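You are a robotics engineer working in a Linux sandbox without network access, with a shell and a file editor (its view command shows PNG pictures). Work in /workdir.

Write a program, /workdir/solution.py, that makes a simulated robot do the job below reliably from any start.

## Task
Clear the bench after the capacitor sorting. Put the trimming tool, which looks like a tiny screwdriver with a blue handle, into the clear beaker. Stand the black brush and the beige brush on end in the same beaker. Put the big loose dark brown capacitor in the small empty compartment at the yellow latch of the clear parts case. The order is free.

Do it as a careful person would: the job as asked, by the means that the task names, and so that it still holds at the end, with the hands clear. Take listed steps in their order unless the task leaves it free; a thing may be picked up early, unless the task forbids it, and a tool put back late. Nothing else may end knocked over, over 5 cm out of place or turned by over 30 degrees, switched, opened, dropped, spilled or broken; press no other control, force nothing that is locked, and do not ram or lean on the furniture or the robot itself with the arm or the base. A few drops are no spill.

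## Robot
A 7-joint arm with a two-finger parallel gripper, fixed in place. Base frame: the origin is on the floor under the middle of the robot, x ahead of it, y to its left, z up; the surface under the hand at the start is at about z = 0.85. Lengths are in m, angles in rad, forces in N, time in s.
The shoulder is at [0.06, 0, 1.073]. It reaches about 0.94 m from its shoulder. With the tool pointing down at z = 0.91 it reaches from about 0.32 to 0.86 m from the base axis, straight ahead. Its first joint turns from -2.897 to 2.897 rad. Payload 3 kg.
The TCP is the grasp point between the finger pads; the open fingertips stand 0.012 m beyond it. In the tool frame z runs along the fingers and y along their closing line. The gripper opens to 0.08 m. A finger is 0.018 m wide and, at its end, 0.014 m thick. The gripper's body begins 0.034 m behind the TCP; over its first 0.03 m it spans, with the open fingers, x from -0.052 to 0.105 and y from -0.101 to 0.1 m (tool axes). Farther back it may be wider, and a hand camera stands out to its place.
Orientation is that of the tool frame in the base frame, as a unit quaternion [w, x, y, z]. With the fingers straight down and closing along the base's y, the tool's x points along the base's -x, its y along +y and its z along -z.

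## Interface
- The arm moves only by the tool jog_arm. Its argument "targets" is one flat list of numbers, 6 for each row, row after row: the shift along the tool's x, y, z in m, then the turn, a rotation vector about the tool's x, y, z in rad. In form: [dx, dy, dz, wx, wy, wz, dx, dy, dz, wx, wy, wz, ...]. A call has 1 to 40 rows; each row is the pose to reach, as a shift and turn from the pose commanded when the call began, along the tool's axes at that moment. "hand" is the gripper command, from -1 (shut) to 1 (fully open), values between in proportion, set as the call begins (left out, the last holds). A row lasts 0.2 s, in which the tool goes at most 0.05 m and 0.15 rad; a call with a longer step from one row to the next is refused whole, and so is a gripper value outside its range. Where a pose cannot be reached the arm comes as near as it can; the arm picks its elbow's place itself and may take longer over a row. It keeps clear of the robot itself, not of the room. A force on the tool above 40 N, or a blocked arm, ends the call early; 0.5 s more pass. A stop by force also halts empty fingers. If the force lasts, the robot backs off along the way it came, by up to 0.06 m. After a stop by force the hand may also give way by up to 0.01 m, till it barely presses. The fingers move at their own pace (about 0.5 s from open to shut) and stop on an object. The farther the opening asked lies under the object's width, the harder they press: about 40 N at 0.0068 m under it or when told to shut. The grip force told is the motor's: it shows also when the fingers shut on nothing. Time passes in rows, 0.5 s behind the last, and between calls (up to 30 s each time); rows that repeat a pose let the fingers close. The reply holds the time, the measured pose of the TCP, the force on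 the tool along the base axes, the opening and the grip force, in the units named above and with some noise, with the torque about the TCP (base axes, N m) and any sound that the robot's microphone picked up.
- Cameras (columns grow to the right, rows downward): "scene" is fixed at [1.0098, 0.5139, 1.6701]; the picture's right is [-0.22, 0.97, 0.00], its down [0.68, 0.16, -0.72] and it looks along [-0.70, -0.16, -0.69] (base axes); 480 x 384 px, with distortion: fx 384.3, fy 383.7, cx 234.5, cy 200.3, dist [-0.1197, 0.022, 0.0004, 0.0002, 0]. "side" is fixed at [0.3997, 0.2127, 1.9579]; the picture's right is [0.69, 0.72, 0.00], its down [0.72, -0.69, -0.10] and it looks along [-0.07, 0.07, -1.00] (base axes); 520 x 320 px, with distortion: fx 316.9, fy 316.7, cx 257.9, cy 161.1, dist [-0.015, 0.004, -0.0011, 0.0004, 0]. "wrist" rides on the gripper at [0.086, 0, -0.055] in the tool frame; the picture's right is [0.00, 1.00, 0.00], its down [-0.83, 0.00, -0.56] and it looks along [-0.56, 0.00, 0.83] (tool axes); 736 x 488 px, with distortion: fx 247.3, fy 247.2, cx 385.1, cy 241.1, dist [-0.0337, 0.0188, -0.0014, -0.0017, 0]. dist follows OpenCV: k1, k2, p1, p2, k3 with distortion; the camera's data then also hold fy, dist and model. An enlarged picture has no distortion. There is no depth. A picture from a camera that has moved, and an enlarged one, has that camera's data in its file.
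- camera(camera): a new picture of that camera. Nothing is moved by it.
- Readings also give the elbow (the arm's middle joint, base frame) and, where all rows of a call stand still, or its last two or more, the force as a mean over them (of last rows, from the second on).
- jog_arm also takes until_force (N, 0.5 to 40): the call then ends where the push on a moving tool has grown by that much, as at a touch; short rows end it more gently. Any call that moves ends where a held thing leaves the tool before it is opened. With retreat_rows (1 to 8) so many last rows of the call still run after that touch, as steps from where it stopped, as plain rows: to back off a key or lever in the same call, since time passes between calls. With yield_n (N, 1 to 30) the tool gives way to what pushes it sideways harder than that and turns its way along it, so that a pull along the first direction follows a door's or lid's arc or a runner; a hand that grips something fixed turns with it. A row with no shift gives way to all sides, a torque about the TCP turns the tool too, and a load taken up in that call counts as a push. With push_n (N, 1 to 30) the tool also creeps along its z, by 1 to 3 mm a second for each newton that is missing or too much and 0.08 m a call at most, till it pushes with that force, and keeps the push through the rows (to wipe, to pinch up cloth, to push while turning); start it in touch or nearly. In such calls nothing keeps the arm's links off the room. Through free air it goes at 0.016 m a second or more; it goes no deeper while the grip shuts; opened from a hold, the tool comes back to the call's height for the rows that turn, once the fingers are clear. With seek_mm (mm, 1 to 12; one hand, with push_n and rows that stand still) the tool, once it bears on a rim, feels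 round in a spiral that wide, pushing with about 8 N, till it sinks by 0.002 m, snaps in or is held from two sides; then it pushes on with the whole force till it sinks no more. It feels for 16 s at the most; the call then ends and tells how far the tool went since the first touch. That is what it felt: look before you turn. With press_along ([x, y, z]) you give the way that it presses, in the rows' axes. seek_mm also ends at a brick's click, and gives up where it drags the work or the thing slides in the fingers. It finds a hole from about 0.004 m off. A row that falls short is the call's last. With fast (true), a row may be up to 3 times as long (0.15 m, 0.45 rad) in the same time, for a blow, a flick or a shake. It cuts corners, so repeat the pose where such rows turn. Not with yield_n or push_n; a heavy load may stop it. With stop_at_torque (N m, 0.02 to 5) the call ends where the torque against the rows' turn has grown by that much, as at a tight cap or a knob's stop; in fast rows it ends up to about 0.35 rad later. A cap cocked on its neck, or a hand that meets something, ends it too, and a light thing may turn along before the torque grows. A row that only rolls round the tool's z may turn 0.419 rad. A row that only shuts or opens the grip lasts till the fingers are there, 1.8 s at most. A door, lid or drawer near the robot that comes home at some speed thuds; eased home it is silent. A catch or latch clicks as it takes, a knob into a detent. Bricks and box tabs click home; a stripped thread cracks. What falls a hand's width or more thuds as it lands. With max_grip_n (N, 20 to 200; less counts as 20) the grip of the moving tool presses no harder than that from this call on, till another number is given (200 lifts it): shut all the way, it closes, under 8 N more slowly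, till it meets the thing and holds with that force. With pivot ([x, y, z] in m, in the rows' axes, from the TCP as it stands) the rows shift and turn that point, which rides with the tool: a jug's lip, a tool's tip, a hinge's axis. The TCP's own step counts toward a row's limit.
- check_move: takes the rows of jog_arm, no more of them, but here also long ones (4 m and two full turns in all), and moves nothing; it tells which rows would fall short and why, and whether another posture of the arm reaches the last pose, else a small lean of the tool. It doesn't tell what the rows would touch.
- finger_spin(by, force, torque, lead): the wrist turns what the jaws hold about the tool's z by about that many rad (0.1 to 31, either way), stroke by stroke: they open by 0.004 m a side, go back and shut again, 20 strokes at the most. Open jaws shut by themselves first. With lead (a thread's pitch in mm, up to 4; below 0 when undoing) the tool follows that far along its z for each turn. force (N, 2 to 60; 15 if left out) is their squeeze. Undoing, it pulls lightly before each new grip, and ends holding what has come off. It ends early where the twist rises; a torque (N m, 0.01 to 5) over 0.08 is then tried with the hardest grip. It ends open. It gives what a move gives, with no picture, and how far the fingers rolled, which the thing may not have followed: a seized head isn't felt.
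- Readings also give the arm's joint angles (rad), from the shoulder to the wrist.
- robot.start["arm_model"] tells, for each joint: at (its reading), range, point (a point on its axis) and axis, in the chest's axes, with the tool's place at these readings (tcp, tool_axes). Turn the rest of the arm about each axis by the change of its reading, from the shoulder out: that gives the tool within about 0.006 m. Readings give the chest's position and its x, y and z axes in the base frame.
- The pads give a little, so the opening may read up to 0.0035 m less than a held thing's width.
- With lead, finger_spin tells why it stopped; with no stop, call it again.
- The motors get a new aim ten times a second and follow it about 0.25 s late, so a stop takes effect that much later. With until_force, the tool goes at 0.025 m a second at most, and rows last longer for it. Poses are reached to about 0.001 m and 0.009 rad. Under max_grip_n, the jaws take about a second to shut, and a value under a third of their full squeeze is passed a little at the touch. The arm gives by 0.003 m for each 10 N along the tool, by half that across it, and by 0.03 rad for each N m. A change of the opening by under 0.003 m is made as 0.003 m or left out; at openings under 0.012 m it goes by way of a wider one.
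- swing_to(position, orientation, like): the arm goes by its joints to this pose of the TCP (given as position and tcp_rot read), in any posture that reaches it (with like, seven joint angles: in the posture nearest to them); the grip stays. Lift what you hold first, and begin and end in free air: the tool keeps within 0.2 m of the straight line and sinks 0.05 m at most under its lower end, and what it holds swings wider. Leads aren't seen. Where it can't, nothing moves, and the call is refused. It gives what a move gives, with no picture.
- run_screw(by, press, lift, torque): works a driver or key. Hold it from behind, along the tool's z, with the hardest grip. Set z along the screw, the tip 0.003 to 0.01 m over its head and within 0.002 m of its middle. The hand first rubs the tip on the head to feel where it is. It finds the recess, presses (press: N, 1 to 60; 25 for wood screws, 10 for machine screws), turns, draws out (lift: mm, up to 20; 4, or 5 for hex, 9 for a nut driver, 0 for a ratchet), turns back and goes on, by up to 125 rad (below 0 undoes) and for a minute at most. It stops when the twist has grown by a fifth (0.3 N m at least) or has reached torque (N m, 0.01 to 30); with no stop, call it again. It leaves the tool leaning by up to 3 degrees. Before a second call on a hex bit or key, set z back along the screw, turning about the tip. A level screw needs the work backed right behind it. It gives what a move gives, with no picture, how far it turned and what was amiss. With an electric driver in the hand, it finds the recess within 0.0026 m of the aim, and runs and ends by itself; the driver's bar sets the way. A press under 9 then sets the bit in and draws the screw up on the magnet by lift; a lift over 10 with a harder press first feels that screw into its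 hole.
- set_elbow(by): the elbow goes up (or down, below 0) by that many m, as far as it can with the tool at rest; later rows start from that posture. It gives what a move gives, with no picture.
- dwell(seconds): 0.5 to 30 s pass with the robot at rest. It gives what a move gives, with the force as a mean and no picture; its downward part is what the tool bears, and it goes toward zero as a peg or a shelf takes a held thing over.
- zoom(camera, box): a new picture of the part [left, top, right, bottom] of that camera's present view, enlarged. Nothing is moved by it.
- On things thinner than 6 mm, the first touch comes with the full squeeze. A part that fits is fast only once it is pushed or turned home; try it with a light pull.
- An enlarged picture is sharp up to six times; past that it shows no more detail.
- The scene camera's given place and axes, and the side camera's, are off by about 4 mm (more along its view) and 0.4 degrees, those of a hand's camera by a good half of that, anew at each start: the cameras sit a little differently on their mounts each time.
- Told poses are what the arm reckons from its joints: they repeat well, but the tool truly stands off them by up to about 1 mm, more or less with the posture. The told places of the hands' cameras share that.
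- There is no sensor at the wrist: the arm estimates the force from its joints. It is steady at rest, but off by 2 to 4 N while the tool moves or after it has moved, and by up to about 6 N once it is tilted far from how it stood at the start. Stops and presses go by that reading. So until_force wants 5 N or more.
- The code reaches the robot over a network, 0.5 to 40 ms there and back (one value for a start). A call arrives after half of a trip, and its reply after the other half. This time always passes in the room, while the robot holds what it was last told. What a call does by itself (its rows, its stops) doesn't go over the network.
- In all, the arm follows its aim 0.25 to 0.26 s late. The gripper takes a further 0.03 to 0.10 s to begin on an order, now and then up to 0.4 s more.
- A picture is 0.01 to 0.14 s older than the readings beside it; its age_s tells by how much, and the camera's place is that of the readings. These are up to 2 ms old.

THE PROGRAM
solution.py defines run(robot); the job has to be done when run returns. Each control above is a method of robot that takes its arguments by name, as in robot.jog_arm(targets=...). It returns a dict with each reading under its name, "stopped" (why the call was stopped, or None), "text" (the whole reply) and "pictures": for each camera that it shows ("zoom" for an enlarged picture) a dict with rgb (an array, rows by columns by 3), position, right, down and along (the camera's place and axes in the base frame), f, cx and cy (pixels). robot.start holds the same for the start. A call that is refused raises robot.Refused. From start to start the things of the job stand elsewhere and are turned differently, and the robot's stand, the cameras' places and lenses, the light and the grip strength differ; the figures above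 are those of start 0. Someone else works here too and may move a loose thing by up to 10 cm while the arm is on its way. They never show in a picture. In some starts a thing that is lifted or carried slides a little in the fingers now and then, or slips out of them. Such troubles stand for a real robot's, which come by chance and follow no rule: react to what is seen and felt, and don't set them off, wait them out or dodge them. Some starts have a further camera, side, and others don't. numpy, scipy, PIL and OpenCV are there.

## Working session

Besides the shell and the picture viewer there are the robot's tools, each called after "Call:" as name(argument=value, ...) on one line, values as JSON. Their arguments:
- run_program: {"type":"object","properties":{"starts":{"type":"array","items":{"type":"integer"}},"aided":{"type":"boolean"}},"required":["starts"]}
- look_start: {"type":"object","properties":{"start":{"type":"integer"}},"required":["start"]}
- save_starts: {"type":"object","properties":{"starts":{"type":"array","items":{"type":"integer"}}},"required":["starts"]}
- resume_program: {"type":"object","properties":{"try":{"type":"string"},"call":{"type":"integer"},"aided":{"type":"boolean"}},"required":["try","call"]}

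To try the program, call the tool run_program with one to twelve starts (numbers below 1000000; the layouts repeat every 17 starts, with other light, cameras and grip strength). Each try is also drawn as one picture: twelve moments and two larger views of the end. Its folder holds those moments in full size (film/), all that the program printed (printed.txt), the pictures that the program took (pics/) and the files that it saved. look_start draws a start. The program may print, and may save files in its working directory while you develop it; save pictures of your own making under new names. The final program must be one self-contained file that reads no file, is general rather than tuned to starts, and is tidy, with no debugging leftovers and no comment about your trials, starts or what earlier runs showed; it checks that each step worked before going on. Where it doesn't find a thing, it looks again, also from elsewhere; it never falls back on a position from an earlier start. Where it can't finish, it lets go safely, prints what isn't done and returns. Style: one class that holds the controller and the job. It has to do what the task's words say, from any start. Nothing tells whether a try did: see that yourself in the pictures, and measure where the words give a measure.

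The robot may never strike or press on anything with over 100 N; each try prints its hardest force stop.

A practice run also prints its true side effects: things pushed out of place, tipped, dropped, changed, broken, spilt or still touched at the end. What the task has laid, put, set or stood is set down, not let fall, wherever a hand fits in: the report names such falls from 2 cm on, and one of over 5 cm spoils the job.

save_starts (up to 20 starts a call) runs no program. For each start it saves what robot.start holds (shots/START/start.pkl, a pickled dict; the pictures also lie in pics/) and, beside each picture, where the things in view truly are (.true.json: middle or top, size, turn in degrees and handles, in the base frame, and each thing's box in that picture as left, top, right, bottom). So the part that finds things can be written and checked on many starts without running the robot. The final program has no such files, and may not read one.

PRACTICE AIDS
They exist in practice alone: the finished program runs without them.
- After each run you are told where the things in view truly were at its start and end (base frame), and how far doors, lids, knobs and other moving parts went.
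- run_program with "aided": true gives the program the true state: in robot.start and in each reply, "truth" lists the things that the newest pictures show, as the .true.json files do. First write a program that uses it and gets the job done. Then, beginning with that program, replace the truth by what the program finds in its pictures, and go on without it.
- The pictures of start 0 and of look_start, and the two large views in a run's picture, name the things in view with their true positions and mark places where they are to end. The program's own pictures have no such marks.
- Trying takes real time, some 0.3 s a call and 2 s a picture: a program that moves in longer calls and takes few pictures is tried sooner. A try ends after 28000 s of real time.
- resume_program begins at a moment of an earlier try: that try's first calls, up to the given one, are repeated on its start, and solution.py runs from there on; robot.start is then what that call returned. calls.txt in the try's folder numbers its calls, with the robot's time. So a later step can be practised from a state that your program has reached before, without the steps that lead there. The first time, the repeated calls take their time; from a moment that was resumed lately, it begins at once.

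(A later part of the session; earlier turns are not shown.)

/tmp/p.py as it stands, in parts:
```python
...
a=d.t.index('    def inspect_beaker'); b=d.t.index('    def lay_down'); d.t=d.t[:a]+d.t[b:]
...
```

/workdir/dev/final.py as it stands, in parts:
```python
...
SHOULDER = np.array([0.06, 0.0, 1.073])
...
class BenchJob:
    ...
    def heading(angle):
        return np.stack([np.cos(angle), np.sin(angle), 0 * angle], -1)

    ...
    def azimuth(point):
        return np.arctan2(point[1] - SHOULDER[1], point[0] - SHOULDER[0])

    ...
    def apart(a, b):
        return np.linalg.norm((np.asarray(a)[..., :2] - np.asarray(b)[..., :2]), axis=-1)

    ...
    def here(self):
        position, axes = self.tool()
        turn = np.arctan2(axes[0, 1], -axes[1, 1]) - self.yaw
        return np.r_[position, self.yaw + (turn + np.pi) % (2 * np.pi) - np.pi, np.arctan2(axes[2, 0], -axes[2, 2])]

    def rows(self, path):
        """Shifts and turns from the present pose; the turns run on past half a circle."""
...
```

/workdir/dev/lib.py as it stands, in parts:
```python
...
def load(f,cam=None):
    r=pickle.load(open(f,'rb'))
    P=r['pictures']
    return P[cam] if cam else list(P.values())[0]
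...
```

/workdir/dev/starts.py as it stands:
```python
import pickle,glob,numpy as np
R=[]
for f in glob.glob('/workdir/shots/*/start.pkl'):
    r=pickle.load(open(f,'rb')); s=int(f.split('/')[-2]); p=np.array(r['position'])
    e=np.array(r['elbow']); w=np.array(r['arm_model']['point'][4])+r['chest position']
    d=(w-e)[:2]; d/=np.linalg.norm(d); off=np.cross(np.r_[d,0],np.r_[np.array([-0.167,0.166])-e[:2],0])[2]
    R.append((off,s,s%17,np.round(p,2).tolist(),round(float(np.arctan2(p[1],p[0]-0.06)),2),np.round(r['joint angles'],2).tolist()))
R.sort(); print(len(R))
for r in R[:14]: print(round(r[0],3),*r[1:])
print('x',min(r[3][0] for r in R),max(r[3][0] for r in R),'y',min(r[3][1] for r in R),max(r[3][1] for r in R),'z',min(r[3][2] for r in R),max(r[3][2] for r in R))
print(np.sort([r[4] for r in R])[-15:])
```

View /workdir/runs/041_start501/film.png

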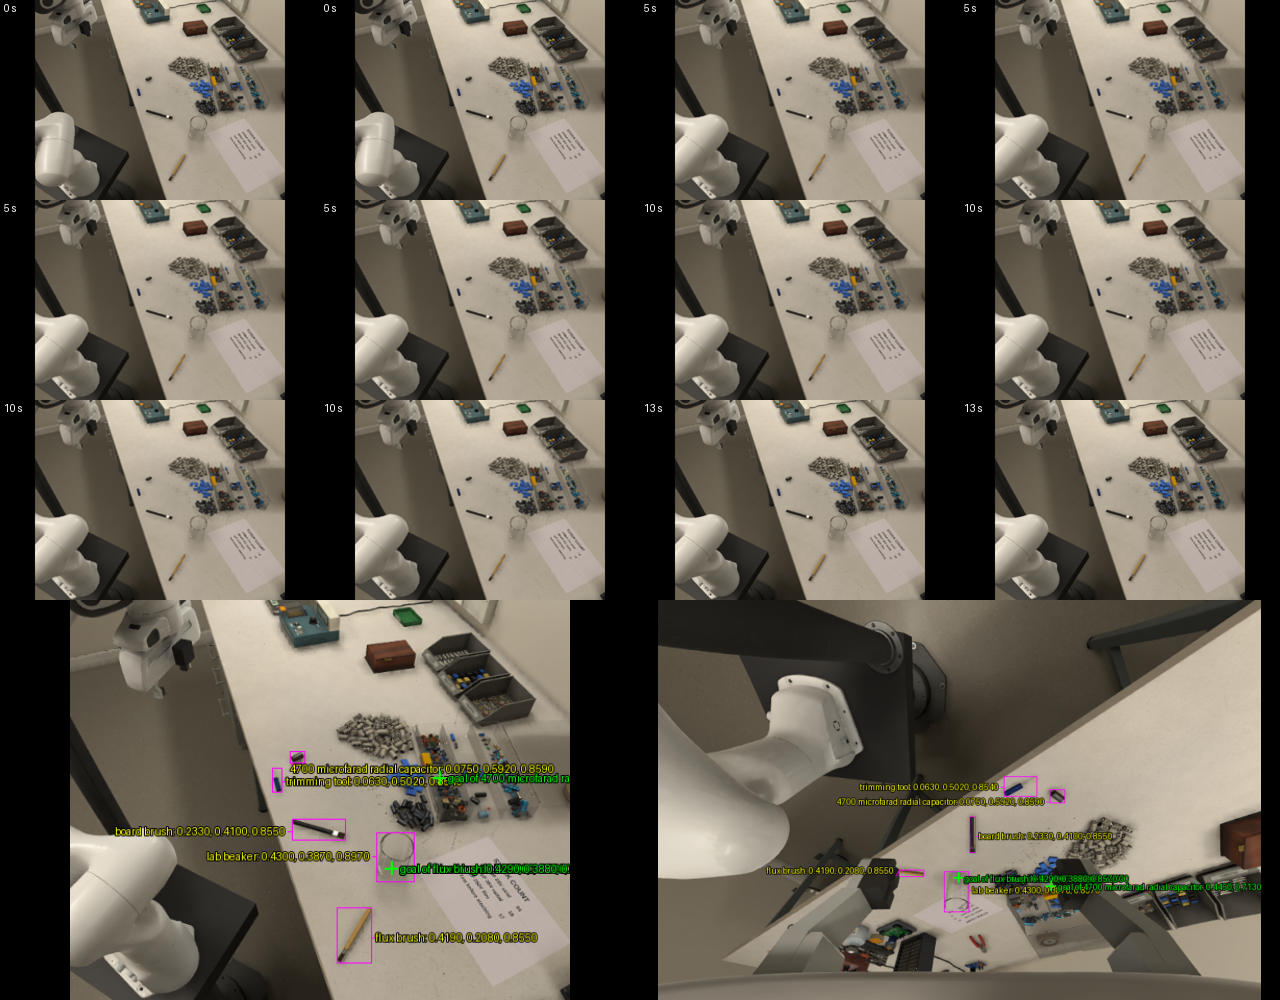

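```bash
cd /workdir; python3 dev/starts.py; python3 - <<'E'
import pickle,glob,numpy as np
L={}
for f in glob.glob('/workdir/shots/*/start.pkl'):
    r=pickle.load(open(f,'rb')); s=int(f.split('/')[-2]); p=r['position']
    L.setdefault(s%17,[]).append((round(p[0],2),round(p[1],2)))
for k in sorted(L): print(k,len(L[k]),sorted(L[k])[:7])
E
cat runs/041_start501/pics/000_side.json | head -c 600
```

```text
79
0.027 394 3 [-0.16, 0.38, 1.27] 2.1 [0.79, -0.73, 0.86, 1.92, 0.54, 1.72, 1.6]
0.03 428 3 [-0.14, 0.38, 1.27] 2.06 [0.73, -0.76, 0.87, 1.92, 0.56, 1.74, 1.54]
0.03 122 3 [-0.14, 0.39, 1.27] 2.05 [0.7, -0.78, 0.87, 1.92, 0.58, 1.75, 1.51]
0.047 445 3 [-0.17, 0.37, 1.21] 2.13 [1.16, -0.56, 0.75, 2.09, 0.37, 1.49, 1.8]
0.091 228 7 [0.43, -0.13, 1.17] -0.34 [-0.29, -0.53, -0.04, 2.34, -0.02, 1.33, -0.32]
0.094 9 9 [0.39, -0.14, 1.22] -0.38 [-0.27, -0.62, -0.08, 2.29, -0.05, 1.48, -0.34]
0.127 1 1 [-0.02, 0.46, 1.2] 1.75 [0.76, -0.46, 0.81, 2.06, 0.33, 1.42, 1.46]
0.129 224 3 [-0.12, 0.47, 1.16] 1.94 [1.36, -0.22, 0.54, 2.06, 0.12, 1.28, 1.85]
0.131 233 12 [-0.01, 0.45, 1.22] 1.73 [0.76, -0.48, 0.77, 2.02, 0.33, 1.49, 1.44]
0.135 206 2 [-0.06, 0.49, 1.22] 1.82 [0.78, -0.29, 0.9, 1.88, 0.23, 1.45, 1.63]
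0.135 14 14 [-0.09, 0.43, 1.25] 1.9 [1.37, -0.35, 0.43, 1.94, 0.14, 1.52, 1.77]
0.136 2 2 [-0.13, 0.49, 1.18] 1.95 [1.37, -0.15, 0.53, 1.92, 0.08, 1.35, 1.89]
0.142 343 3 [0.0, 0.44, 1.26] 1.7 [0.8, -0.48, 0.68, 1.94, 0.3, 1.59, 1.43]
0.146 223 2 [-0.04, 0.4, 1.17] 1.81 [1.29, -0.51, 0.43, 2.28, 0.21, 1.34, 1.62]
x -0.17 0.53 y -0.14 0.54 z 1.16 1.27
[1.75 1.76 1.77 1.77 1.78 1.79 1.81 1.82 1.9  1.94 1.95 2.05 2.06 2.1
 2.13]
0 4 [(0.04, 0.54), (0.12, 0.47), (0.14, 0.51), (0.37, 0.21)]
1 4 [(-0.02, 0.46), (-0.0, 0.48), (0.03, 0.41), (0.5, 0.24)]
2 4 [(-0.13, 0.49), (-0.06, 0.49), (-0.04, 0.4), (-0.01, 0.42)]
3 24 [(-0.17, 0.37), (-0.16, 0.38), (-0.14, 0.38), (-0.14, 0.39), (-0.12, 0.47), (-0.01, 0.38), (0.0, 0.44)]
4 3 [(0.08, 0.54), (0.27, 0.41), (0.4, 0.1)]
5 3 [(-0.03, 0.43), (0.11, 0.4), (0.26, 0.41)]
6 3 [(-0.02, 0.41), (0.39, 0.21), (0.41, 0.22)]
7 3 [(0.4, 0.01), (0.41, 0.18), (0.43, -0.13)]
8 3 [(0.24, 0.51), (0.38, 0.31), (0.45, 0.24)]
9 3 [(0.27, 0.36), (0.39, -0.14), (0.44, 0.35)]
10 3 [(0.08, 0.37), (0.29, 0.46), (0.44, 0.21)]
11 3 [(-0.04, 0.46), (0.09, 0.38), (0.15, 0.5)]
12 3 [(-0.01, 0.45), (0.4, 0.29), (0.45, 0.06)]
13 4 [(-0.03, 0.43), (0.15, 0.47), (0.41, 0.26), (0.49, 0.16)]
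14 4 [(-0.09, 0.43), (0.1, 0.38), (0.13, 0.39), (0.41, 0.38)]
15 4 [(0.12, 0.5), (0.25, 0.44), (0.51, 0.14), (0.53, 0.03)]
16 4 [(0.03, 0.38), (0.07, 0.51), (0.08, 0.52), (0.15, 0.41)]
{"position": [0.0355, 0.2506, 1.8786], "right": [0.294, -0.9558, 0.0], "down": [-0.9175, -0.2822, -0.2803], "along": [0.2679, 0.0824, -0.9599], "f": 306.6, "cx": 257.9, "cy": 161.1, "fy": 306.4, "dist": [-0.015, 0.004, -0.0011, 0.0004, 0], "model": "radial", "age_s": 0.05}
```

Call:
save_starts(starts=[501,600,601,602,603,604,605,606,607,608,609,610,611,612,613,614,615,616,617,618])

```text
shots/501: start.pkl, pics/000_scene.true.json, pics/000_wrist.true.json, pics/000_side.true.json
shots/600: start.pkl, pics/000_scene.true.json, pics/000_wrist.true.json, pics/000_side.true.json
shots/601: start.pkl, pics/000_scene.true.json, pics/000_wrist.true.json, pics/000_side.true.json
shots/602: start.pkl, pics/000_scene.true.json, pics/000_wrist.true.json, pics/000_side.true.json
shots/603: start.pkl, pics/000_scene.true.json, pics/000_wrist.true.json, pics/000_side.true.json
shots/604: start.pkl, pics/000_scene.true.json, pics/000_wrist.true.json, pics/000_side.true.json
shots/605: start.pkl, pics/000_scene.true.json, pics/000_wrist.true.json, pics/000_side.true.json
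shots/606: start.pkl, pics/000_scene.true.json, pics/000_wrist.true.json, pics/000_side.true.json
shots/607: start.pkl, pics/000_scene.true.json, pics/000_wrist.true.json, pics/000_side.true.json
shots/608: start.pkl, pics/000_scene.true.json, pics/000_wrist.true.json, pics/000_side.true.json
shots/609: start.pkl, pics/000_scene.true.json, pics/000_wrist.true.json, pics/000_side.true.json
shots/610: start.pkl, pics/000_scene.true.json, pics/000_wrist.true.json, pics/000_side.true.json
shots/611: start.pkl, pics/000_scene.true.json, pics/000_wrist.true.json, pics/000_side.true.json
shots/612: start.pkl, pics/000_scene.true.json, pics/000_wrist.true.json, pics/000_side.true.json
shots/613: start.pkl, pics/000_scene.true.json, pics/000_wrist.true.json, pics/000_side.true.json
shots/614: start.pkl, pics/000_scene.true.json, pics/000_wrist.true.json, pics/000_side.true.json
shots/615: start.pkl, pics/000_scene.true.json, pics/000_wrist.true.json, pics/000_side.true.json
shots/616: start.pkl, pics/000_scene.true.json, pics/000_wrist.true.json, pics/000_side.true.json
shots/617: start.pkl, pics/000_scene.true.json, pics/000_wrist.true.json, pics/000_side.true.json
shots/618: start.pkl, pics/000_scene.true.json, pics/000_wrist.true.json, pics/000_side.true.json
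```

Call:
save_starts(starts=[619,620,621,622,623,624,625,626,627,628,629,630,631,632,633,634,635,636,637,638])

```text
shots/619: start.pkl, pics/000_scene.true.json, pics/000_wrist.true.json, pics/000_side.true.json
shots/620: start.pkl, pics/000_scene.true.json, pics/000_wrist.true.json, pics/000_side.true.json
shots/621: start.pkl, pics/000_scene.true.json, pics/000_wrist.true.json, pics/000_side.true.json
shots/622: start.pkl, pics/000_scene.true.json, pics/000_wrist.true.json, pics/000_side.true.json
shots/623: start.pkl, pics/000_scene.true.json, pics/000_wrist.true.json, pics/000_side.true.json
shots/624: start.pkl, pics/000_scene.true.json, pics/000_wrist.true.json, pics/000_side.true.json
shots/625: start.pkl, pics/000_scene.true.json, pics/000_wrist.true.json, pics/000_side.true.json
shots/626: start.pkl, pics/000_scene.true.json, pics/000_wrist.true.json, pics/000_side.true.json
shots/627: start.pkl, pics/000_scene.true.json, pics/000_wrist.true.json, pics/000_side.true.json
shots/628: start.pkl, pics/000_scene.true.json, pics/000_wrist.true.json, pics/000_side.true.json
shots/629: start.pkl, pics/000_scene.true.json, pics/000_wrist.true.json, pics/000_side.true.json
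shots/630: start.pkl, pics/000_scene.true.json, pics/000_wrist.true.json, pics/000_side.true.json
shots/631: start.pkl, pics/000_scene.true.json, pics/000_wrist.true.json, pics/000_side.true.json
shots/632: start.pkl, pics/000_scene.true.json, pics/000_wrist.true.json, pics/000_side.true.json
shots/633: start.pkl, pics/000_scene.true.json, pics/000_wrist.true.json, pics/000_side.true.json
shots/634: start.pkl, pics/000_scene.true.json, pics/000_wrist.true.json, pics/000_side.true.json
shots/635: start.pkl, pics/000_scene.true.json, pics/000_wrist.true.json, pics/000_side.true.json
shots/636: start.pkl, pics/000_scene.true.json, pics/000_wrist.true.json, pics/000_side.true.json
shots/637: start.pkl, pics/000_scene.true.json, pics/000_wrist.true.json, pics/000_side.true.json
shots/638: start.pkl, pics/000_scene.true.json, pics/000_wrist.true.json, pics/000_side.true.json
```

Call:
save_starts(starts=[639,640,641,642,643,644,645,646,647,648,649,650,651,652,653,654,655,656,657,658])

```text
shots/639: start.pkl, pics/000_scene.true.json, pics/000_wrist.true.json, pics/000_side.true.json
shots/640: start.pkl, pics/000_scene.true.json, pics/000_wrist.true.json, pics/000_side.true.json
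shots/641: start.pkl, pics/000_scene.true.json, pics/000_wrist.true.json, pics/000_side.true.json
shots/642: start.pkl, pics/000_scene.true.json, pics/000_wrist.true.json, pics/000_side.true.json
shots/643: start.pkl, pics/000_scene.true.json, pics/000_wrist.true.json, pics/000_side.true.json
shots/644: start.pkl, pics/000_scene.true.json, pics/000_wrist.true.json, pics/000_side.true.json
shots/645: start.pkl, pics/000_scene.true.json, pics/000_wrist.true.json, pics/000_side.true.json
shots/646: start.pkl, pics/000_scene.true.json, pics/000_wrist.true.json, pics/000_side.true.json
shots/647: start.pkl, pics/000_scene.true.json, pics/000_wrist.true.json, pics/000_side.true.json
shots/648: start.pkl, pics/000_scene.true.json, pics/000_wrist.true.json, pics/000_side.true.json
shots/649: start.pkl, pics/000_scene.true.json, pics/000_wrist.true.json, pics/000_side.true.json
shots/650: start.pkl, pics/000_scene.true.json, pics/000_wrist.true.json, pics/000_side.true.json
shots/651: start.pkl, pics/000_scene.true.json, pics/000_wrist.true.json, pics/000_side.true.json
shots/652: start.pkl, pics/000_scene.true.json, pics/000_wrist.true.json, pics/000_side.true.json
shots/653: start.pkl, pics/000_scene.true.json, pics/000_wrist.true.json, pics/000_side.true.json
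shots/654: start.pkl, pics/000_scene.true.json, pics/000_wrist.true.json, pics/000_side.true.json
shots/655: start.pkl, pics/000_scene.true.json, pics/000_wrist.true.json, pics/000_side.true.json
shots/656: start.pkl, pics/000_scene.true.json, pics/000_wrist.true.json, pics/000_side.true.json
shots/657: start.pkl, pics/000_scene.true.json, pics/000_wrist.true.json, pics/000_side.true.json
shots/658: start.pkl, pics/000_scene.true.json, pics/000_wrist.true.json, pics/000_side.true.json
```

Call:
save_starts(starts=[659,660,661,662,663,664,665,666,667,668,669,670,671,672,673,674,675,676,677,678])

```text
shots/659: start.pkl, pics/000_scene.true.json, pics/000_wrist.true.json, pics/000_side.true.json
shots/660: start.pkl, pics/000_scene.true.json, pics/000_wrist.true.json, pics/000_side.true.json
shots/661: start.pkl, pics/000_scene.true.json, pics/000_wrist.true.json, pics/000_side.true.json
shots/662: start.pkl, pics/000_scene.true.json, pics/000_wrist.true.json, pics/000_side.true.json
shots/663: start.pkl, pics/000_scene.true.json, pics/000_wrist.true.json, pics/000_side.true.json
shots/664: start.pkl, pics/000_scene.true.json, pics/000_wrist.true.json, pics/000_side.true.json
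shots/665: start.pkl, pics/000_scene.true.json, pics/000_wrist.true.json, pics/000_side.true.json
shots/666: start.pkl, pics/000_scene.true.json, pics/000_wrist.true.json, pics/000_side.true.json
shots/667: start.pkl, pics/000_scene.true.json, pics/000_wrist.true.json, pics/000_side.true.json
shots/668: start.pkl, pics/000_scene.true.json, pics/000_wrist.true.json, pics/000_side.true.json
shots/669: start.pkl, pics/000_scene.true.json, pics/000_wrist.true.json, pics/000_side.true.json
shots/670: start.pkl, pics/000_scene.true.json, pics/000_wrist.true.json, pics/000_side.true.json
shots/671: start.pkl, pics/000_scene.true.json, pics/000_wrist.true.json, pics/000_side.true.json
shots/672: start.pkl, pics/000_scene.true.json, pics/000_wrist.true.json, pics/000_side.true.json
shots/673: start.pkl, pics/000_scene.true.json, pics/000_wrist.true.json, pics/000_side.true.json
shots/674: start.pkl, pics/000_scene.true.json, pics/000_wrist.true.json, pics/000_side.true.json
shots/675: start.pkl, pics/000_scene.true.json, pics/000_wrist.true.json, pics/000_side.true.json
shots/676: start.pkl, pics/000_scene.true.json, pics/000_wrist.true.json, pics/000_side.true.json
shots/677: start.pkl, pics/000_scene.true.json, pics/000_wrist.true.json, pics/000_side.true.json
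shots/678: start.pkl, pics/000_scene.true.json, pics/000_wrist.true.json, pics/000_side.true.json
```

Call:
save_starts(starts=[679,680,681,682,683,684,685,686,687,688,689,690,691,692,693,694,695,696,697,698])

```text
shots/679: start.pkl, pics/000_scene.true.json, pics/000_wrist.true.json, pics/000_side.true.json
shots/680: start.pkl, pics/000_scene.true.json, pics/000_wrist.true.json, pics/000_side.true.json
shots/681: start.pkl, pics/000_scene.true.json, pics/000_wrist.true.json, pics/000_side.true.json
shots/682: start.pkl, pics/000_scene.true.json, pics/000_wrist.true.json, pics/000_side.true.json
shots/683: start.pkl, pics/000_scene.true.json, pics/000_wrist.true.json, pics/000_side.true.json
shots/684: start.pkl, pics/000_scene.true.json, pics/000_wrist.true.json, pics/000_side.true.json
shots/685: start.pkl, pics/000_scene.true.json, pics/000_wrist.true.json, pics/000_side.true.json
shots/686: start.pkl, pics/000_scene.true.json, pics/000_wrist.true.json, pics/000_side.true.json
shots/687: start.pkl, pics/000_scene.true.json, pics/000_wrist.true.json, pics/000_side.true.json
shots/688: start.pkl, pics/000_scene.true.json, pics/000_wrist.true.json, pics/000_side.true.json
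shots/689: start.pkl, pics/000_scene.true.json, pics/000_wrist.true.json, pics/000_side.true.json
shots/690: start.pkl, pics/000_scene.true.json, pics/000_wrist.true.json, pics/000_side.true.json
shots/691: start.pkl, pics/000_scene.true.json, pics/000_wrist.true.json, pics/000_side.true.json
shots/692: start.pkl, pics/000_scene.true.json, pics/000_wrist.true.json, pics/000_side.true.json
shots/693: start.pkl, pics/000_scene.true.json, pics/000_wrist.true.json, pics/000_side.true.json
shots/694: start.pkl, pics/000_scene.true.json, pics/000_wrist.true.json, pics/000_side.true.json
shots/695: start.pkl, pics/000_scene.true.json, pics/000_wrist.true.json, pics/000_side.true.json
shots/696: start.pkl, pics/000_scene.true.json, pics/000_wrist.true.json, pics/000_side.true.json
shots/697: start.pkl, pics/000_scene.true.json, pics/000_wrist.true.json, pics/000_side.true.json
shots/698: start.pkl, pics/000_scene.true.json, pics/000_wrist.true.json, pics/000_side.true.json
```

```bash
cd /workdir; sed -i 's/R\[:14\]/R[:26]/' dev/starts.py; python3 dev/starts.py; python3 - <<'E'
import pickle,numpy as np
r=pickle.load(open('/workdir/shots/501/start.pkl','rb'))
for k,v in r['arm_model'].items(): print(k,v)
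print(r['elbow'])
E
```

```text
179
0.027 394 3 [-0.16, 0.38, 1.27] 2.1 [0.79, -0.73, 0.86, 1.92, 0.54, 1.72, 1.6]
0.03 428 3 [-0.14, 0.38, 1.27] 2.06 [0.73, -0.76, 0.87, 1.92, 0.56, 1.74, 1.54]
0.03 122 3 [-0.14, 0.39, 1.27] 2.05 [0.7, -0.78, 0.87, 1.92, 0.58, 1.75, 1.51]
0.037 501 8 [-0.09, 0.36, 1.21] 1.95 [0.61, -1.0, 0.83, 2.17, 0.68, 1.74, 1.27]
0.047 615 3 [-0.15, 0.38, 1.27] 2.07 [0.91, -0.67, 0.79, 1.95, 0.46, 1.68, 1.64]
0.047 445 3 [-0.17, 0.37, 1.21] 2.13 [1.16, -0.56, 0.75, 2.09, 0.37, 1.49, 1.8]
0.091 228 7 [0.43, -0.13, 1.17] -0.34 [-0.29, -0.53, -0.04, 2.34, -0.02, 1.33, -0.32]
0.094 9 9 [0.39, -0.14, 1.22] -0.38 [-0.27, -0.62, -0.08, 2.29, -0.05, 1.48, -0.34]
0.094 604 9 [0.35, -0.13, 1.23] -0.43 [-0.28, -0.74, -0.09, 2.32, -0.06, 1.56, -0.35]
0.114 672 9 [0.53, -0.11, 1.2] -0.23 [-0.2, -0.26, -0.02, 2.03, -0.01, 1.37, -0.22]
0.127 1 1 [-0.02, 0.46, 1.2] 1.75 [0.76, -0.46, 0.81, 2.06, 0.33, 1.42, 1.46]
0.128 693 13 [-0.14, 0.46, 1.22] 1.99 [1.58, -0.19, 0.37, 1.88, 0.07, 1.44, 1.93]
0.129 224 3 [-0.12, 0.47, 1.16] 1.94 [1.36, -0.22, 0.54, 2.06, 0.12, 1.28, 1.85]
0.13 680 0 [-0.03, 0.46, 1.24] 1.77 [0.79, -0.43, 0.78, 1.93, 0.3, 1.53, 1.51]
0.131 233 12 [-0.01, 0.45, 1.22] 1.73 [0.76, -0.48, 0.77, 2.02, 0.33, 1.49, 1.44]
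0.132 622 10 [-0.01, 0.45, 1.22] 1.72 [0.75, -0.5, 0.76, 2.04, 0.34, 1.48, 1.42]
0.135 206 2 [-0.06, 0.49, 1.22] 1.82 [0.78, -0.29, 0.9, 1.88, 0.23, 1.45, 1.63]
0.135 14 14 [-0.09, 0.43, 1.25] 1.9 [1.37, -0.35, 0.43, 1.94, 0.14, 1.52, 1.77]
0.136 650 4 [-0.04, 0.5, 1.26] 1.76 [0.5, -0.32, 1.05, 1.72, 0.28, 1.58, 1.54]
0.136 2 2 [-0.13, 0.49, 1.18] 1.95 [1.37, -0.15, 0.53, 1.92, 0.08, 1.35, 1.89]
0.138 654 8 [-0.09, 0.48, 1.18] 1.88 [1.18, -0.25, 0.63, 2.0, 0.15, 1.35, 1.76]
0.139 697 0 [-0.05, 0.41, 1.22] 1.84 [1.26, -0.49, 0.45, 2.13, 0.21, 1.46, 1.64]
0.14 631 2 [-0.11, 0.43, 1.16] 1.95 [1.73, -0.3, 0.19, 2.14, 0.06, 1.29, 1.9]
0.14 619 7 [0.48, -0.06, 1.17] -0.13 [-0.1, -0.44, -0.03, 2.26, -0.01, 1.32, -0.12]
0.14 664 1 [-0.09, 0.5, 1.19] 1.86 [0.89, -0.19, 0.89, 1.9, 0.15, 1.36, 1.74]
0.142 343 3 [0.0, 0.44, 1.26] 1.7 [0.8, -0.48, 0.68, 1.94, 0.3, 1.59, 1.43]
x -0.17 0.53 y -0.14 0.54 z 1.16 1.27
[1.84 1.84 1.86 1.88 1.9  1.94 1.95 1.95 1.95 1.99 2.05 2.06 2.07 2.1
 2.13]
at [0.60825, -1.00479, 0.82641, 2.16648, 0.68155, 1.74428, 1.27479]
range [[-2.86234, 2.86234], [-1.72788, 1.72788], [-2.86234, 2.86234], [0.10472, 3.03687], [-2.86234, 2.86234], [-0.57596, 3.12414], [-3.64774, 2.07694]]
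point [[0.06, 0.0, 0.0], [0.06, 0.0, 0.0], [-0.1589, -0.1524, 0.1695], [-0.169, -0.0855, 0.2167], [-0.1114, 0.2809, 0.3459], [-0.1114, 0.2809, 0.3459], [-0.0857, 0.3651, 0.2389]]
axis [[0.0, 0.0, 1.0], [-0.5714, 0.8207, 0.0], [-0.6927, -0.4823, 0.5363], [-0.7109, 0.3306, -0.6208], [0.2876, 0.9421, 0.1724], [-0.9564, 0.2921, -0.0003], [0.0003, -0.0003, -1.0]]
slides [False, False, False, False, False, False, False]
tcp [-0.0857, 0.365, 0.1389]
tool_axes [[-1.0, 0.0004, -0.0003], [0.0004, 1.0, -0.0003], [0.0003, -0.0003, -1.0]]
[-0.1689, -0.0861, 1.2898]
```

```bash
cd /workdir; python3 - <<'E'
import cv2,numpy as np,glob
ims=[]
for s in (501,615,445,122):
    for c in ('side','scene'):
        f=f'shots/{s}/pics/000_{c}.png'
        im=cv2.imread(f)
        if im is None: im=np.zeros((320,520,3),np.uint8)
        im=cv2.resize(im,(640,440)); cv2.putText(im,f'{s} {c}',(5,20),0,0.7,(0,255,255),2); ims.append(im)
cv2.imwrite('/tmp/a.png',np.vstack([np.hstack(ims[i:i+2]) for i in range(0,8,2)]))
E
```

```text
(no output)
```

View /tmp/a.png

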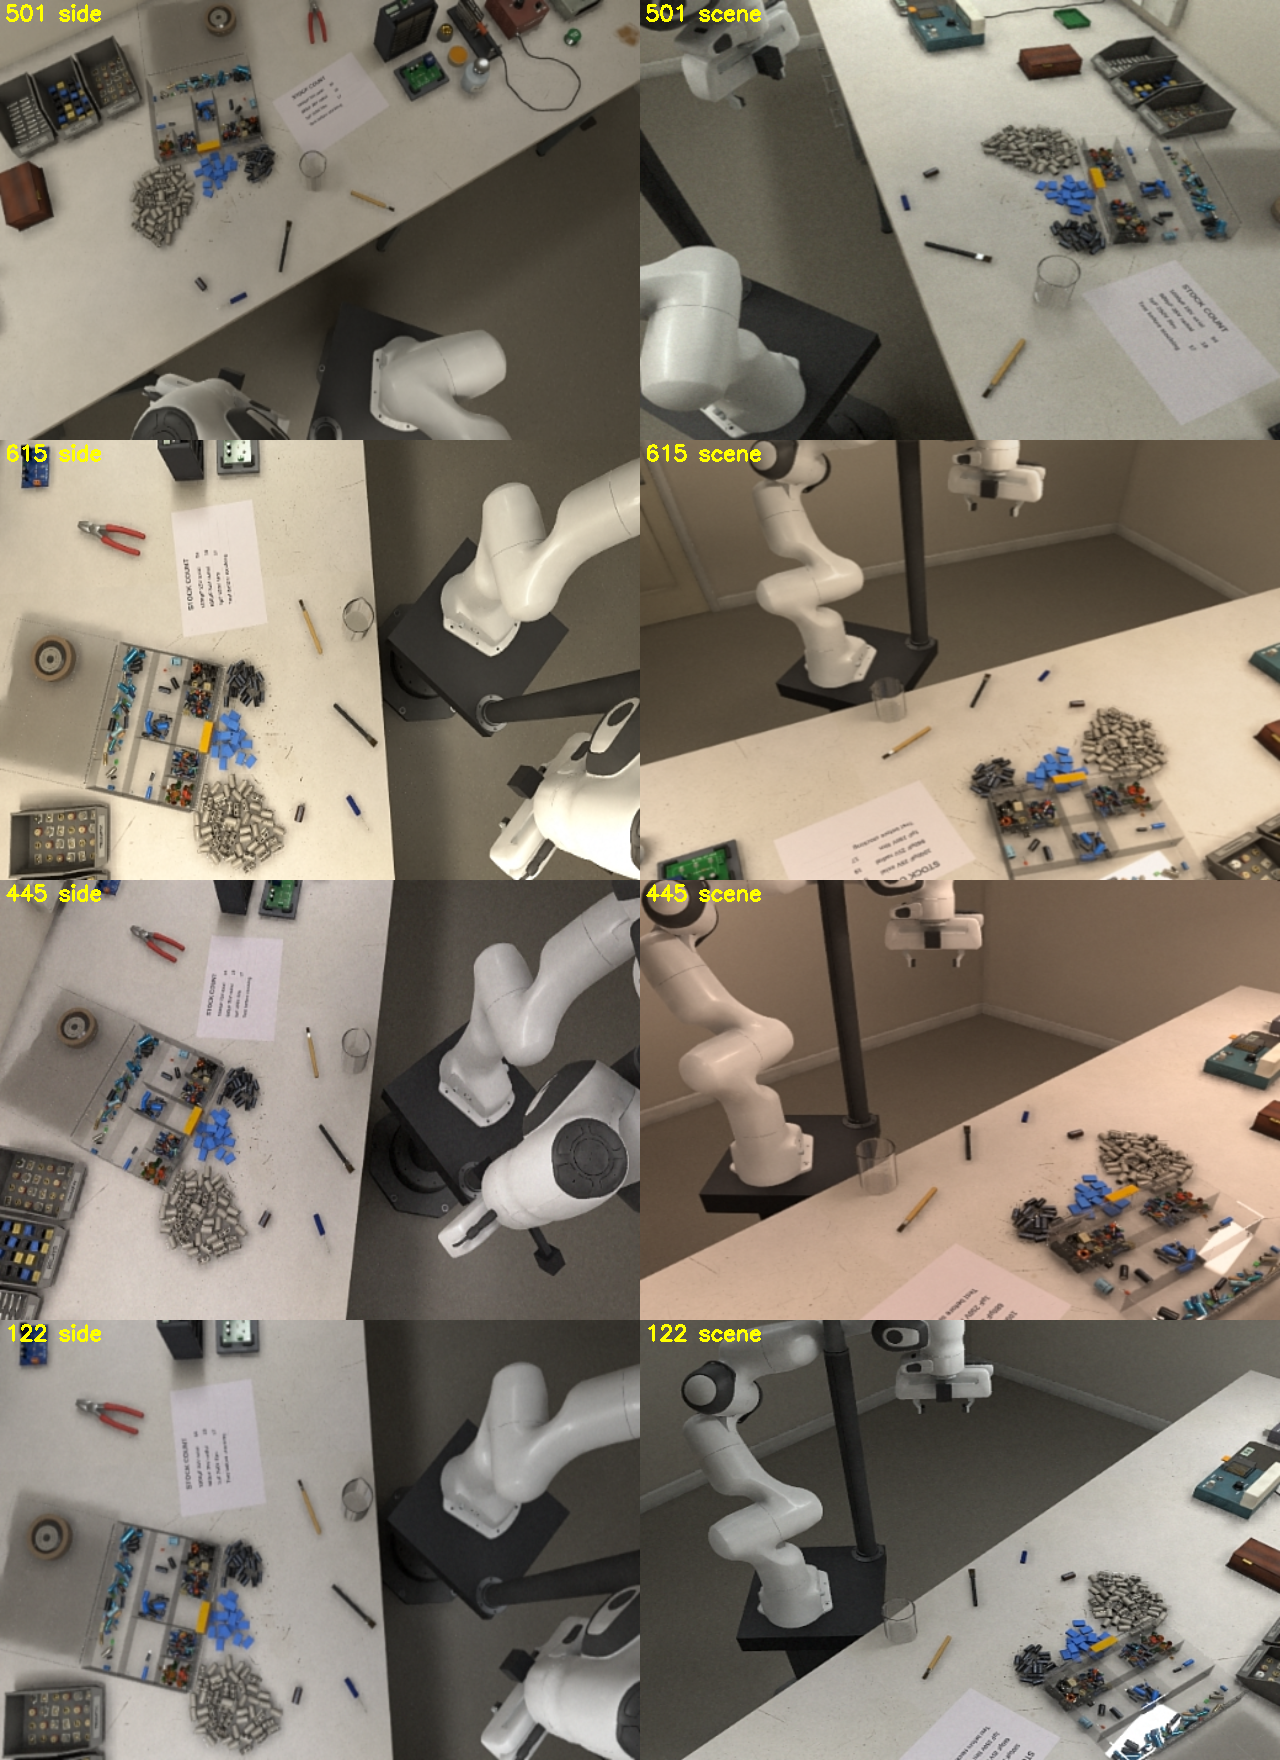

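```bash
cd /workdir; python3 - <<'E'
import cv2,numpy as np,json
def ray(s,c,u,v):
    j=json.load(open(f'shots/{s}/pics/000_{c}.json')); im=cv2.imread(f'shots/{s}/pics/000_{c}.png')
    u*=im.shape[1]/640; v*=im.shape[0]/440
    K=np.array([[j['f'],0,j['cx']],[0,j['fy'],j['cy']],[0,0,1]])
    x,y=cv2.undistortPoints(np.array([[[u,v]]],float),K,np.array(j['dist']))[0,0]
    d=x*np.array(j['right'])+y*np.array(j['down'])+np.array(j['along']); return np.array(j['position']),d/np.linalg.norm(d)
def tri(R):
    A=sum(np.eye(3)-np.outer(d,d) for p,d in R); b=sum((np.eye(3)-np.outer(d,d))@p for p,d in R); return np.linalg.solve(A,b)
print(tri([ray(615,'side',490,712-440),ray(615,'scene',920-640,642-440)]))
print(tri([ray(122,'side',488,1592-1320),ray(122,'scene',868-640,1555-1320)]))
print(tri([ray(445,'side',478,1170-880),ray(445,'scene',860-640,1124-880)]))
p,d=ray(122,'scene',838-640,1345-1320); print(p,d)
for z in np.arange(1.0,1.5,0.05): print(round(z,2),np.round(p+d*(z-p[2])/d[2],3))
E
grep -n "POLE" dev/v5.py | head
```

```text
[-0.15397013  0.17450207  0.75308761]
[-0.15280087  0.17892465  0.73872614]
[-0.14775044  0.16081654  0.75347608]
[1.0774 0.363  1.9615] [-0.91045661 -0.1350012  -0.39095197]
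1.0 [-1.162  0.031  1.   ]
1.05 [-1.045  0.048  1.05 ]
1.1 [-0.929  0.066  1.1  ]
1.15 [-0.812  0.083  1.15 ]
1.2 [-0.696  0.1    1.2  ]
1.25 [-0.58   0.117  1.25 ]
1.3 [-0.463  0.135  1.3  ]
1.35 [-0.347  0.152  1.35 ]
1.4 [-0.23   0.169  1.4  ]
1.45 [-0.114  0.186  1.45 ]
17:POLE = np.array([-0.167, 0.166])
302:        return (self.apart(self.wrist(path), POLE).min() > 0.17
309:        cramp = max(0.38 - reach, reach - 0.72, 0.22 - self.apart(self.wrist(pose), POLE), 0)
```

```bash
cd /workdir; cat > dev/pole2.py <<'E'

def run(robot):
    job = BenchJob(robot); here = job.here(); begin = job.azimuth(here); first = (begin, job.apart(here, SHOULDER))
    f = open('log.txt', 'w'); ok = 0
    for r_out, far, tucked, height in itertools.product((0.45, 0.5, 0.56), (3.1,), (0.09, 0.14, 0.04), (1.22, 1.16, 1.3)):
        route = [first, (begin + 0.15, r_out), (far, r_out), (far, tucked), (1.1, tucked), (1.1, 0.47)]
        angles, radii = np.vstack([np.linspace(a, b, 9)[1:] for a, b in zip(route, route[1:])]).T
        places = SHOULDER + radii[:, None] * job.heading(angles)
        path = np.c_[places[:, :2], np.full(len(places), height), here[3] + angles - begin, 0 * angles]
        r = robot.check_move(targets=job.rows(path)).get('would fall short')
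        ok += r is None
        print(r_out, far, tucked, height, 'OK' if r is None else str(r)[str(r).index('('):][:70], file=f, flush=True)
    print(ok)
E
cat dev/final.py dev/pole2.py > solution.py
```

```text
(no output)
```

Call:
run_program(starts=[501,615,445,394], aided=true)

```text
start 501: the program ran to its end; ended at 0 s after 27 calls; force stops 0; side effects: none; picture: runs/047_start501/film.png
truly, at the start (base frame, m): trimming tool middle [0.063, 0.502, 0.854], turned 131.0 degrees; lab beaker middle [0.43, 0.387, 0.897], turned 130.0 degrees; board brush middle [0.233, 0.41, 0.855], turned 7.0 degrees; flux brush middle [0.419, 0.208, 0.855], turned -95.0 degrees; 4700 microfarad radial capacitor middle [0.075, 0.592, 0.859], turned -119.0 degrees
truly, at the end (base frame, m): trimming tool middle [0.063, 0.502, 0.854], turned 131.0 degrees; lab beaker middle [0.43, 0.387, 0.897], turned 130.0 degrees; board brush middle [0.233, 0.41, 0.855], turned 7.0 degrees; flux brush middle [0.419, 0.208, 0.855], turned -95.0 degrees; 4700 microfarad radial capacitor middle [0.075, 0.592, 0.859], turned -119.0 degrees
15

start 615: the program ran to its end; ended at 1 s after 27 calls; force stops 0; side effects: none; picture: runs/047_start615/film.png
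truly, at the start (base frame, m): trimming tool middle [-0.03, 0.576, 0.854], turned 166.0 degrees; lab beaker middle [0.24, 0.274, 0.897], turned 118.0 degrees; board brush middle [0.097, 0.442, 0.855], turned -180.0 degrees; flux brush middle [0.32, 0.352, 0.855], turned -25.0 degrees; 4700 microfarad radial capacitor middle [0.073, 0.664, 0.859], turned -64.0 degrees; empty latch compartment top [0.374, 0.713, 0.852], turned -60.0 degrees
truly, at the end (base frame, m): trimming tool middle [-0.03, 0.576, 0.854], turned 166.0 degrees; lab beaker middle [0.24, 0.274, 0.897], turned 118.0 degrees; board brush middle [0.097, 0.442, 0.855], turned -180.0 degrees; flux brush middle [0.32, 0.352, 0.855], turned -25.0 degrees; 4700 microfarad radial capacitor middle [0.073, 0.664, 0.859], turned -64.0 degrees; empty latch compartment top [0.374, 0.713, 0.852], turned -60.0 degrees
18

start 445: the program ran to its end; ended at 0 s after 27 calls; force stops 0; side effects: none; picture: runs/047_start445/film.png
truly, at the start (base frame, m): trimming tool middle [-0.03, 0.576, 0.854], turned 166.0 degrees; lab beaker middle [0.24, 0.274, 0.897], turned 118.0 degrees; board brush middle [0.097, 0.442, 0.855], turned -180.0 degrees; flux brush middle [0.32, 0.352, 0.855], turned -25.0 degrees; 4700 microfarad radial capacitor middle [0.073, 0.664, 0.859], turned -64.0 degrees; empty latch compartment top [0.374, 0.713, 0.852], turned -60.0 degrees
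truly, at the end (base frame, m): trimming tool middle [-0.03, 0.576, 0.854], turned 166.0 degrees; lab beaker middle [0.24, 0.274, 0.897], turned 118.0 degrees; board brush middle [0.097, 0.442, 0.855], turned -180.0 degrees; flux brush middle [0.32, 0.352, 0.855], turned -25.0 degrees; 4700 microfarad radial capacitor middle [0.073, 0.664, 0.859], turned -64.0 degrees; empty latch compartment top [0.374, 0.713, 0.852], turned -60.0 degrees
15

start 394: the program ran to its end; ended at 0 s after 27 calls; force stops 0; side effects: none; picture: runs/047_start394/film.png
truly, at the start (base frame, m): trimming tool middle [-0.03, 0.576, 0.854], turned 166.0 degrees; lab beaker middle [0.24, 0.274, 0.897], turned 118.0 degrees; board brush middle [0.097, 0.442, 0.855], turned -180.0 degrees; flux brush middle [0.32, 0.352, 0.855], turned -25.0 degrees; 4700 microfarad radial capacitor middle [0.073, 0.664, 0.859], turned -64.0 degrees; empty latch compartment top [0.374, 0.713, 0.852], turned -60.0 degrees
truly, at the end (base frame, m): trimming tool middle [-0.03, 0.576, 0.854], turned 166.0 degrees; lab beaker middle [0.24, 0.274, 0.897], turned 118.0 degrees; board brush middle [0.097, 0.442, 0.855], turned -180.0 degrees; flux brush middle [0.32, 0.352, 0.855], turned -25.0 degrees; 4700 microfarad radial capacitor middle [0.073, 0.664, 0.859], turned -64.0 degrees; empty latch compartment top [0.374, 0.713, 0.852], turned -60.0 degrees
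18
```

```bash
cd /workdir; paste <(cut -c1-44 runs/042_start501/log.txt) <(cut -d' ' -f5-12 runs/042_start615/log.txt|cut -c1-26) <(cut -d' ' -f5-12 runs/042_start445/log.txt|cut -c1-26) <(cut -d' ' -f5-12 runs/042_start394/log.txt|cut -c1-26) | column -t -s$'\t'
```

```text
bash: column: command not found
cut: runs/042_start501/log.txt: No such file or directory
cut: runs/042_start615/log.txt: No such file or directory
cut: runs/042_start445/log.txt: No such file or directory
cut: runs/042_start394/log.txt: No such file or directory
```

```bash
cd /workdir; paste <(cut -c1-40 runs/047_start501/log.txt) <(cut -d' ' -f5-12 runs/047_start615/log.txt|cut -c1-22) <(cut -d' ' -f5-12 runs/047_start445/log.txt|cut -c1-22) <(cut -d' ' -f5-12 runs/047_start394/log.txt|cut -c1-22) | expand -t 42,66,90
```

```text
0.45 3.1 0.09 1.22 OK                     OK                      OK                      OK
0.45 3.1 0.09 1.16 OK                     OK                      OK                      OK
0.45 3.1 0.09 1.3 (row 1: the arm would   (row 27: the arm would  (row 1: the arm would   (row 27: the arm would
0.45 3.1 0.14 1.22 OK                     OK                      OK                      OK
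0.45 3.1 0.14 1.16 OK                     OK                      OK                      OK
0.45 3.1 0.14 1.3 (row 1: the arm would   (row 25: the arm would  (row 1: the arm would   (row 26: the arm would
0.45 3.1 0.04 1.22 OK                     OK                      OK                      OK
0.45 3.1 0.04 1.16 (row 24: joint 1, 2 a  (row 24: joint 1, 2 at  (row 24: joint 1, 2 at  (row 24: joint 1, 2 at
0.45 3.1 0.04 1.3 (row 1: the arm would   OK                      (row 1: the arm would   (row 29: the arm would
0.5 3.1 0.09 1.22 OK                      OK                      OK                      OK
0.5 3.1 0.09 1.16 OK                      OK                      OK                      OK
0.5 3.1 0.09 1.3 (row 1: the arm would m  (row 28: the arm would  (row 1: the arm would   (row 28: the arm would
0.5 3.1 0.14 1.22 OK                      OK                      OK                      OK
0.5 3.1 0.14 1.16 OK                      OK                      OK                      OK
0.5 3.1 0.14 1.3 (row 1: the arm would m  (row 25: the arm would  (row 1: the arm would   (row 26: the arm would
0.5 3.1 0.04 1.22 OK                      OK                      OK                      OK
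0.5 3.1 0.04 1.16 (row 24: joint 1, 2 at  (row 24: joint 1, 2 at  (row 24: joint 1, 2 at  (row 24: joint 1, 2 at
0.5 3.1 0.04 1.3 (row 1: the arm would m  OK                      (row 1: the arm would   OK
0.56 3.1 0.09 1.22 OK                     OK                      OK                      OK
0.56 3.1 0.09 1.16 OK                     OK                      OK                      OK
0.56 3.1 0.09 1.3 (row 1: the arm would   (row 29: the arm would  (row 1: the arm would   OK
0.56 3.1 0.14 1.22 OK                     OK                      OK                      OK
0.56 3.1 0.14 1.16 OK                     OK                      OK                      OK
0.56 3.1 0.14 1.3 (row 1: the arm would   (row 25: the arm would  (row 1: the arm would   (row 26: the arm would
0.56 3.1 0.04 1.22 OK                     OK                      OK                      OK
0.56 3.1 0.04 1.16 (row 24: joint 1, 2 a  (row 24: joint 1, 2 at  (row 24: joint 1, 2 at  (row 24: joint 1, 2 at
0.56 3.1 0.04 1.3 (row 1: the arm would   OK                      (row 1: the arm would   OK
```

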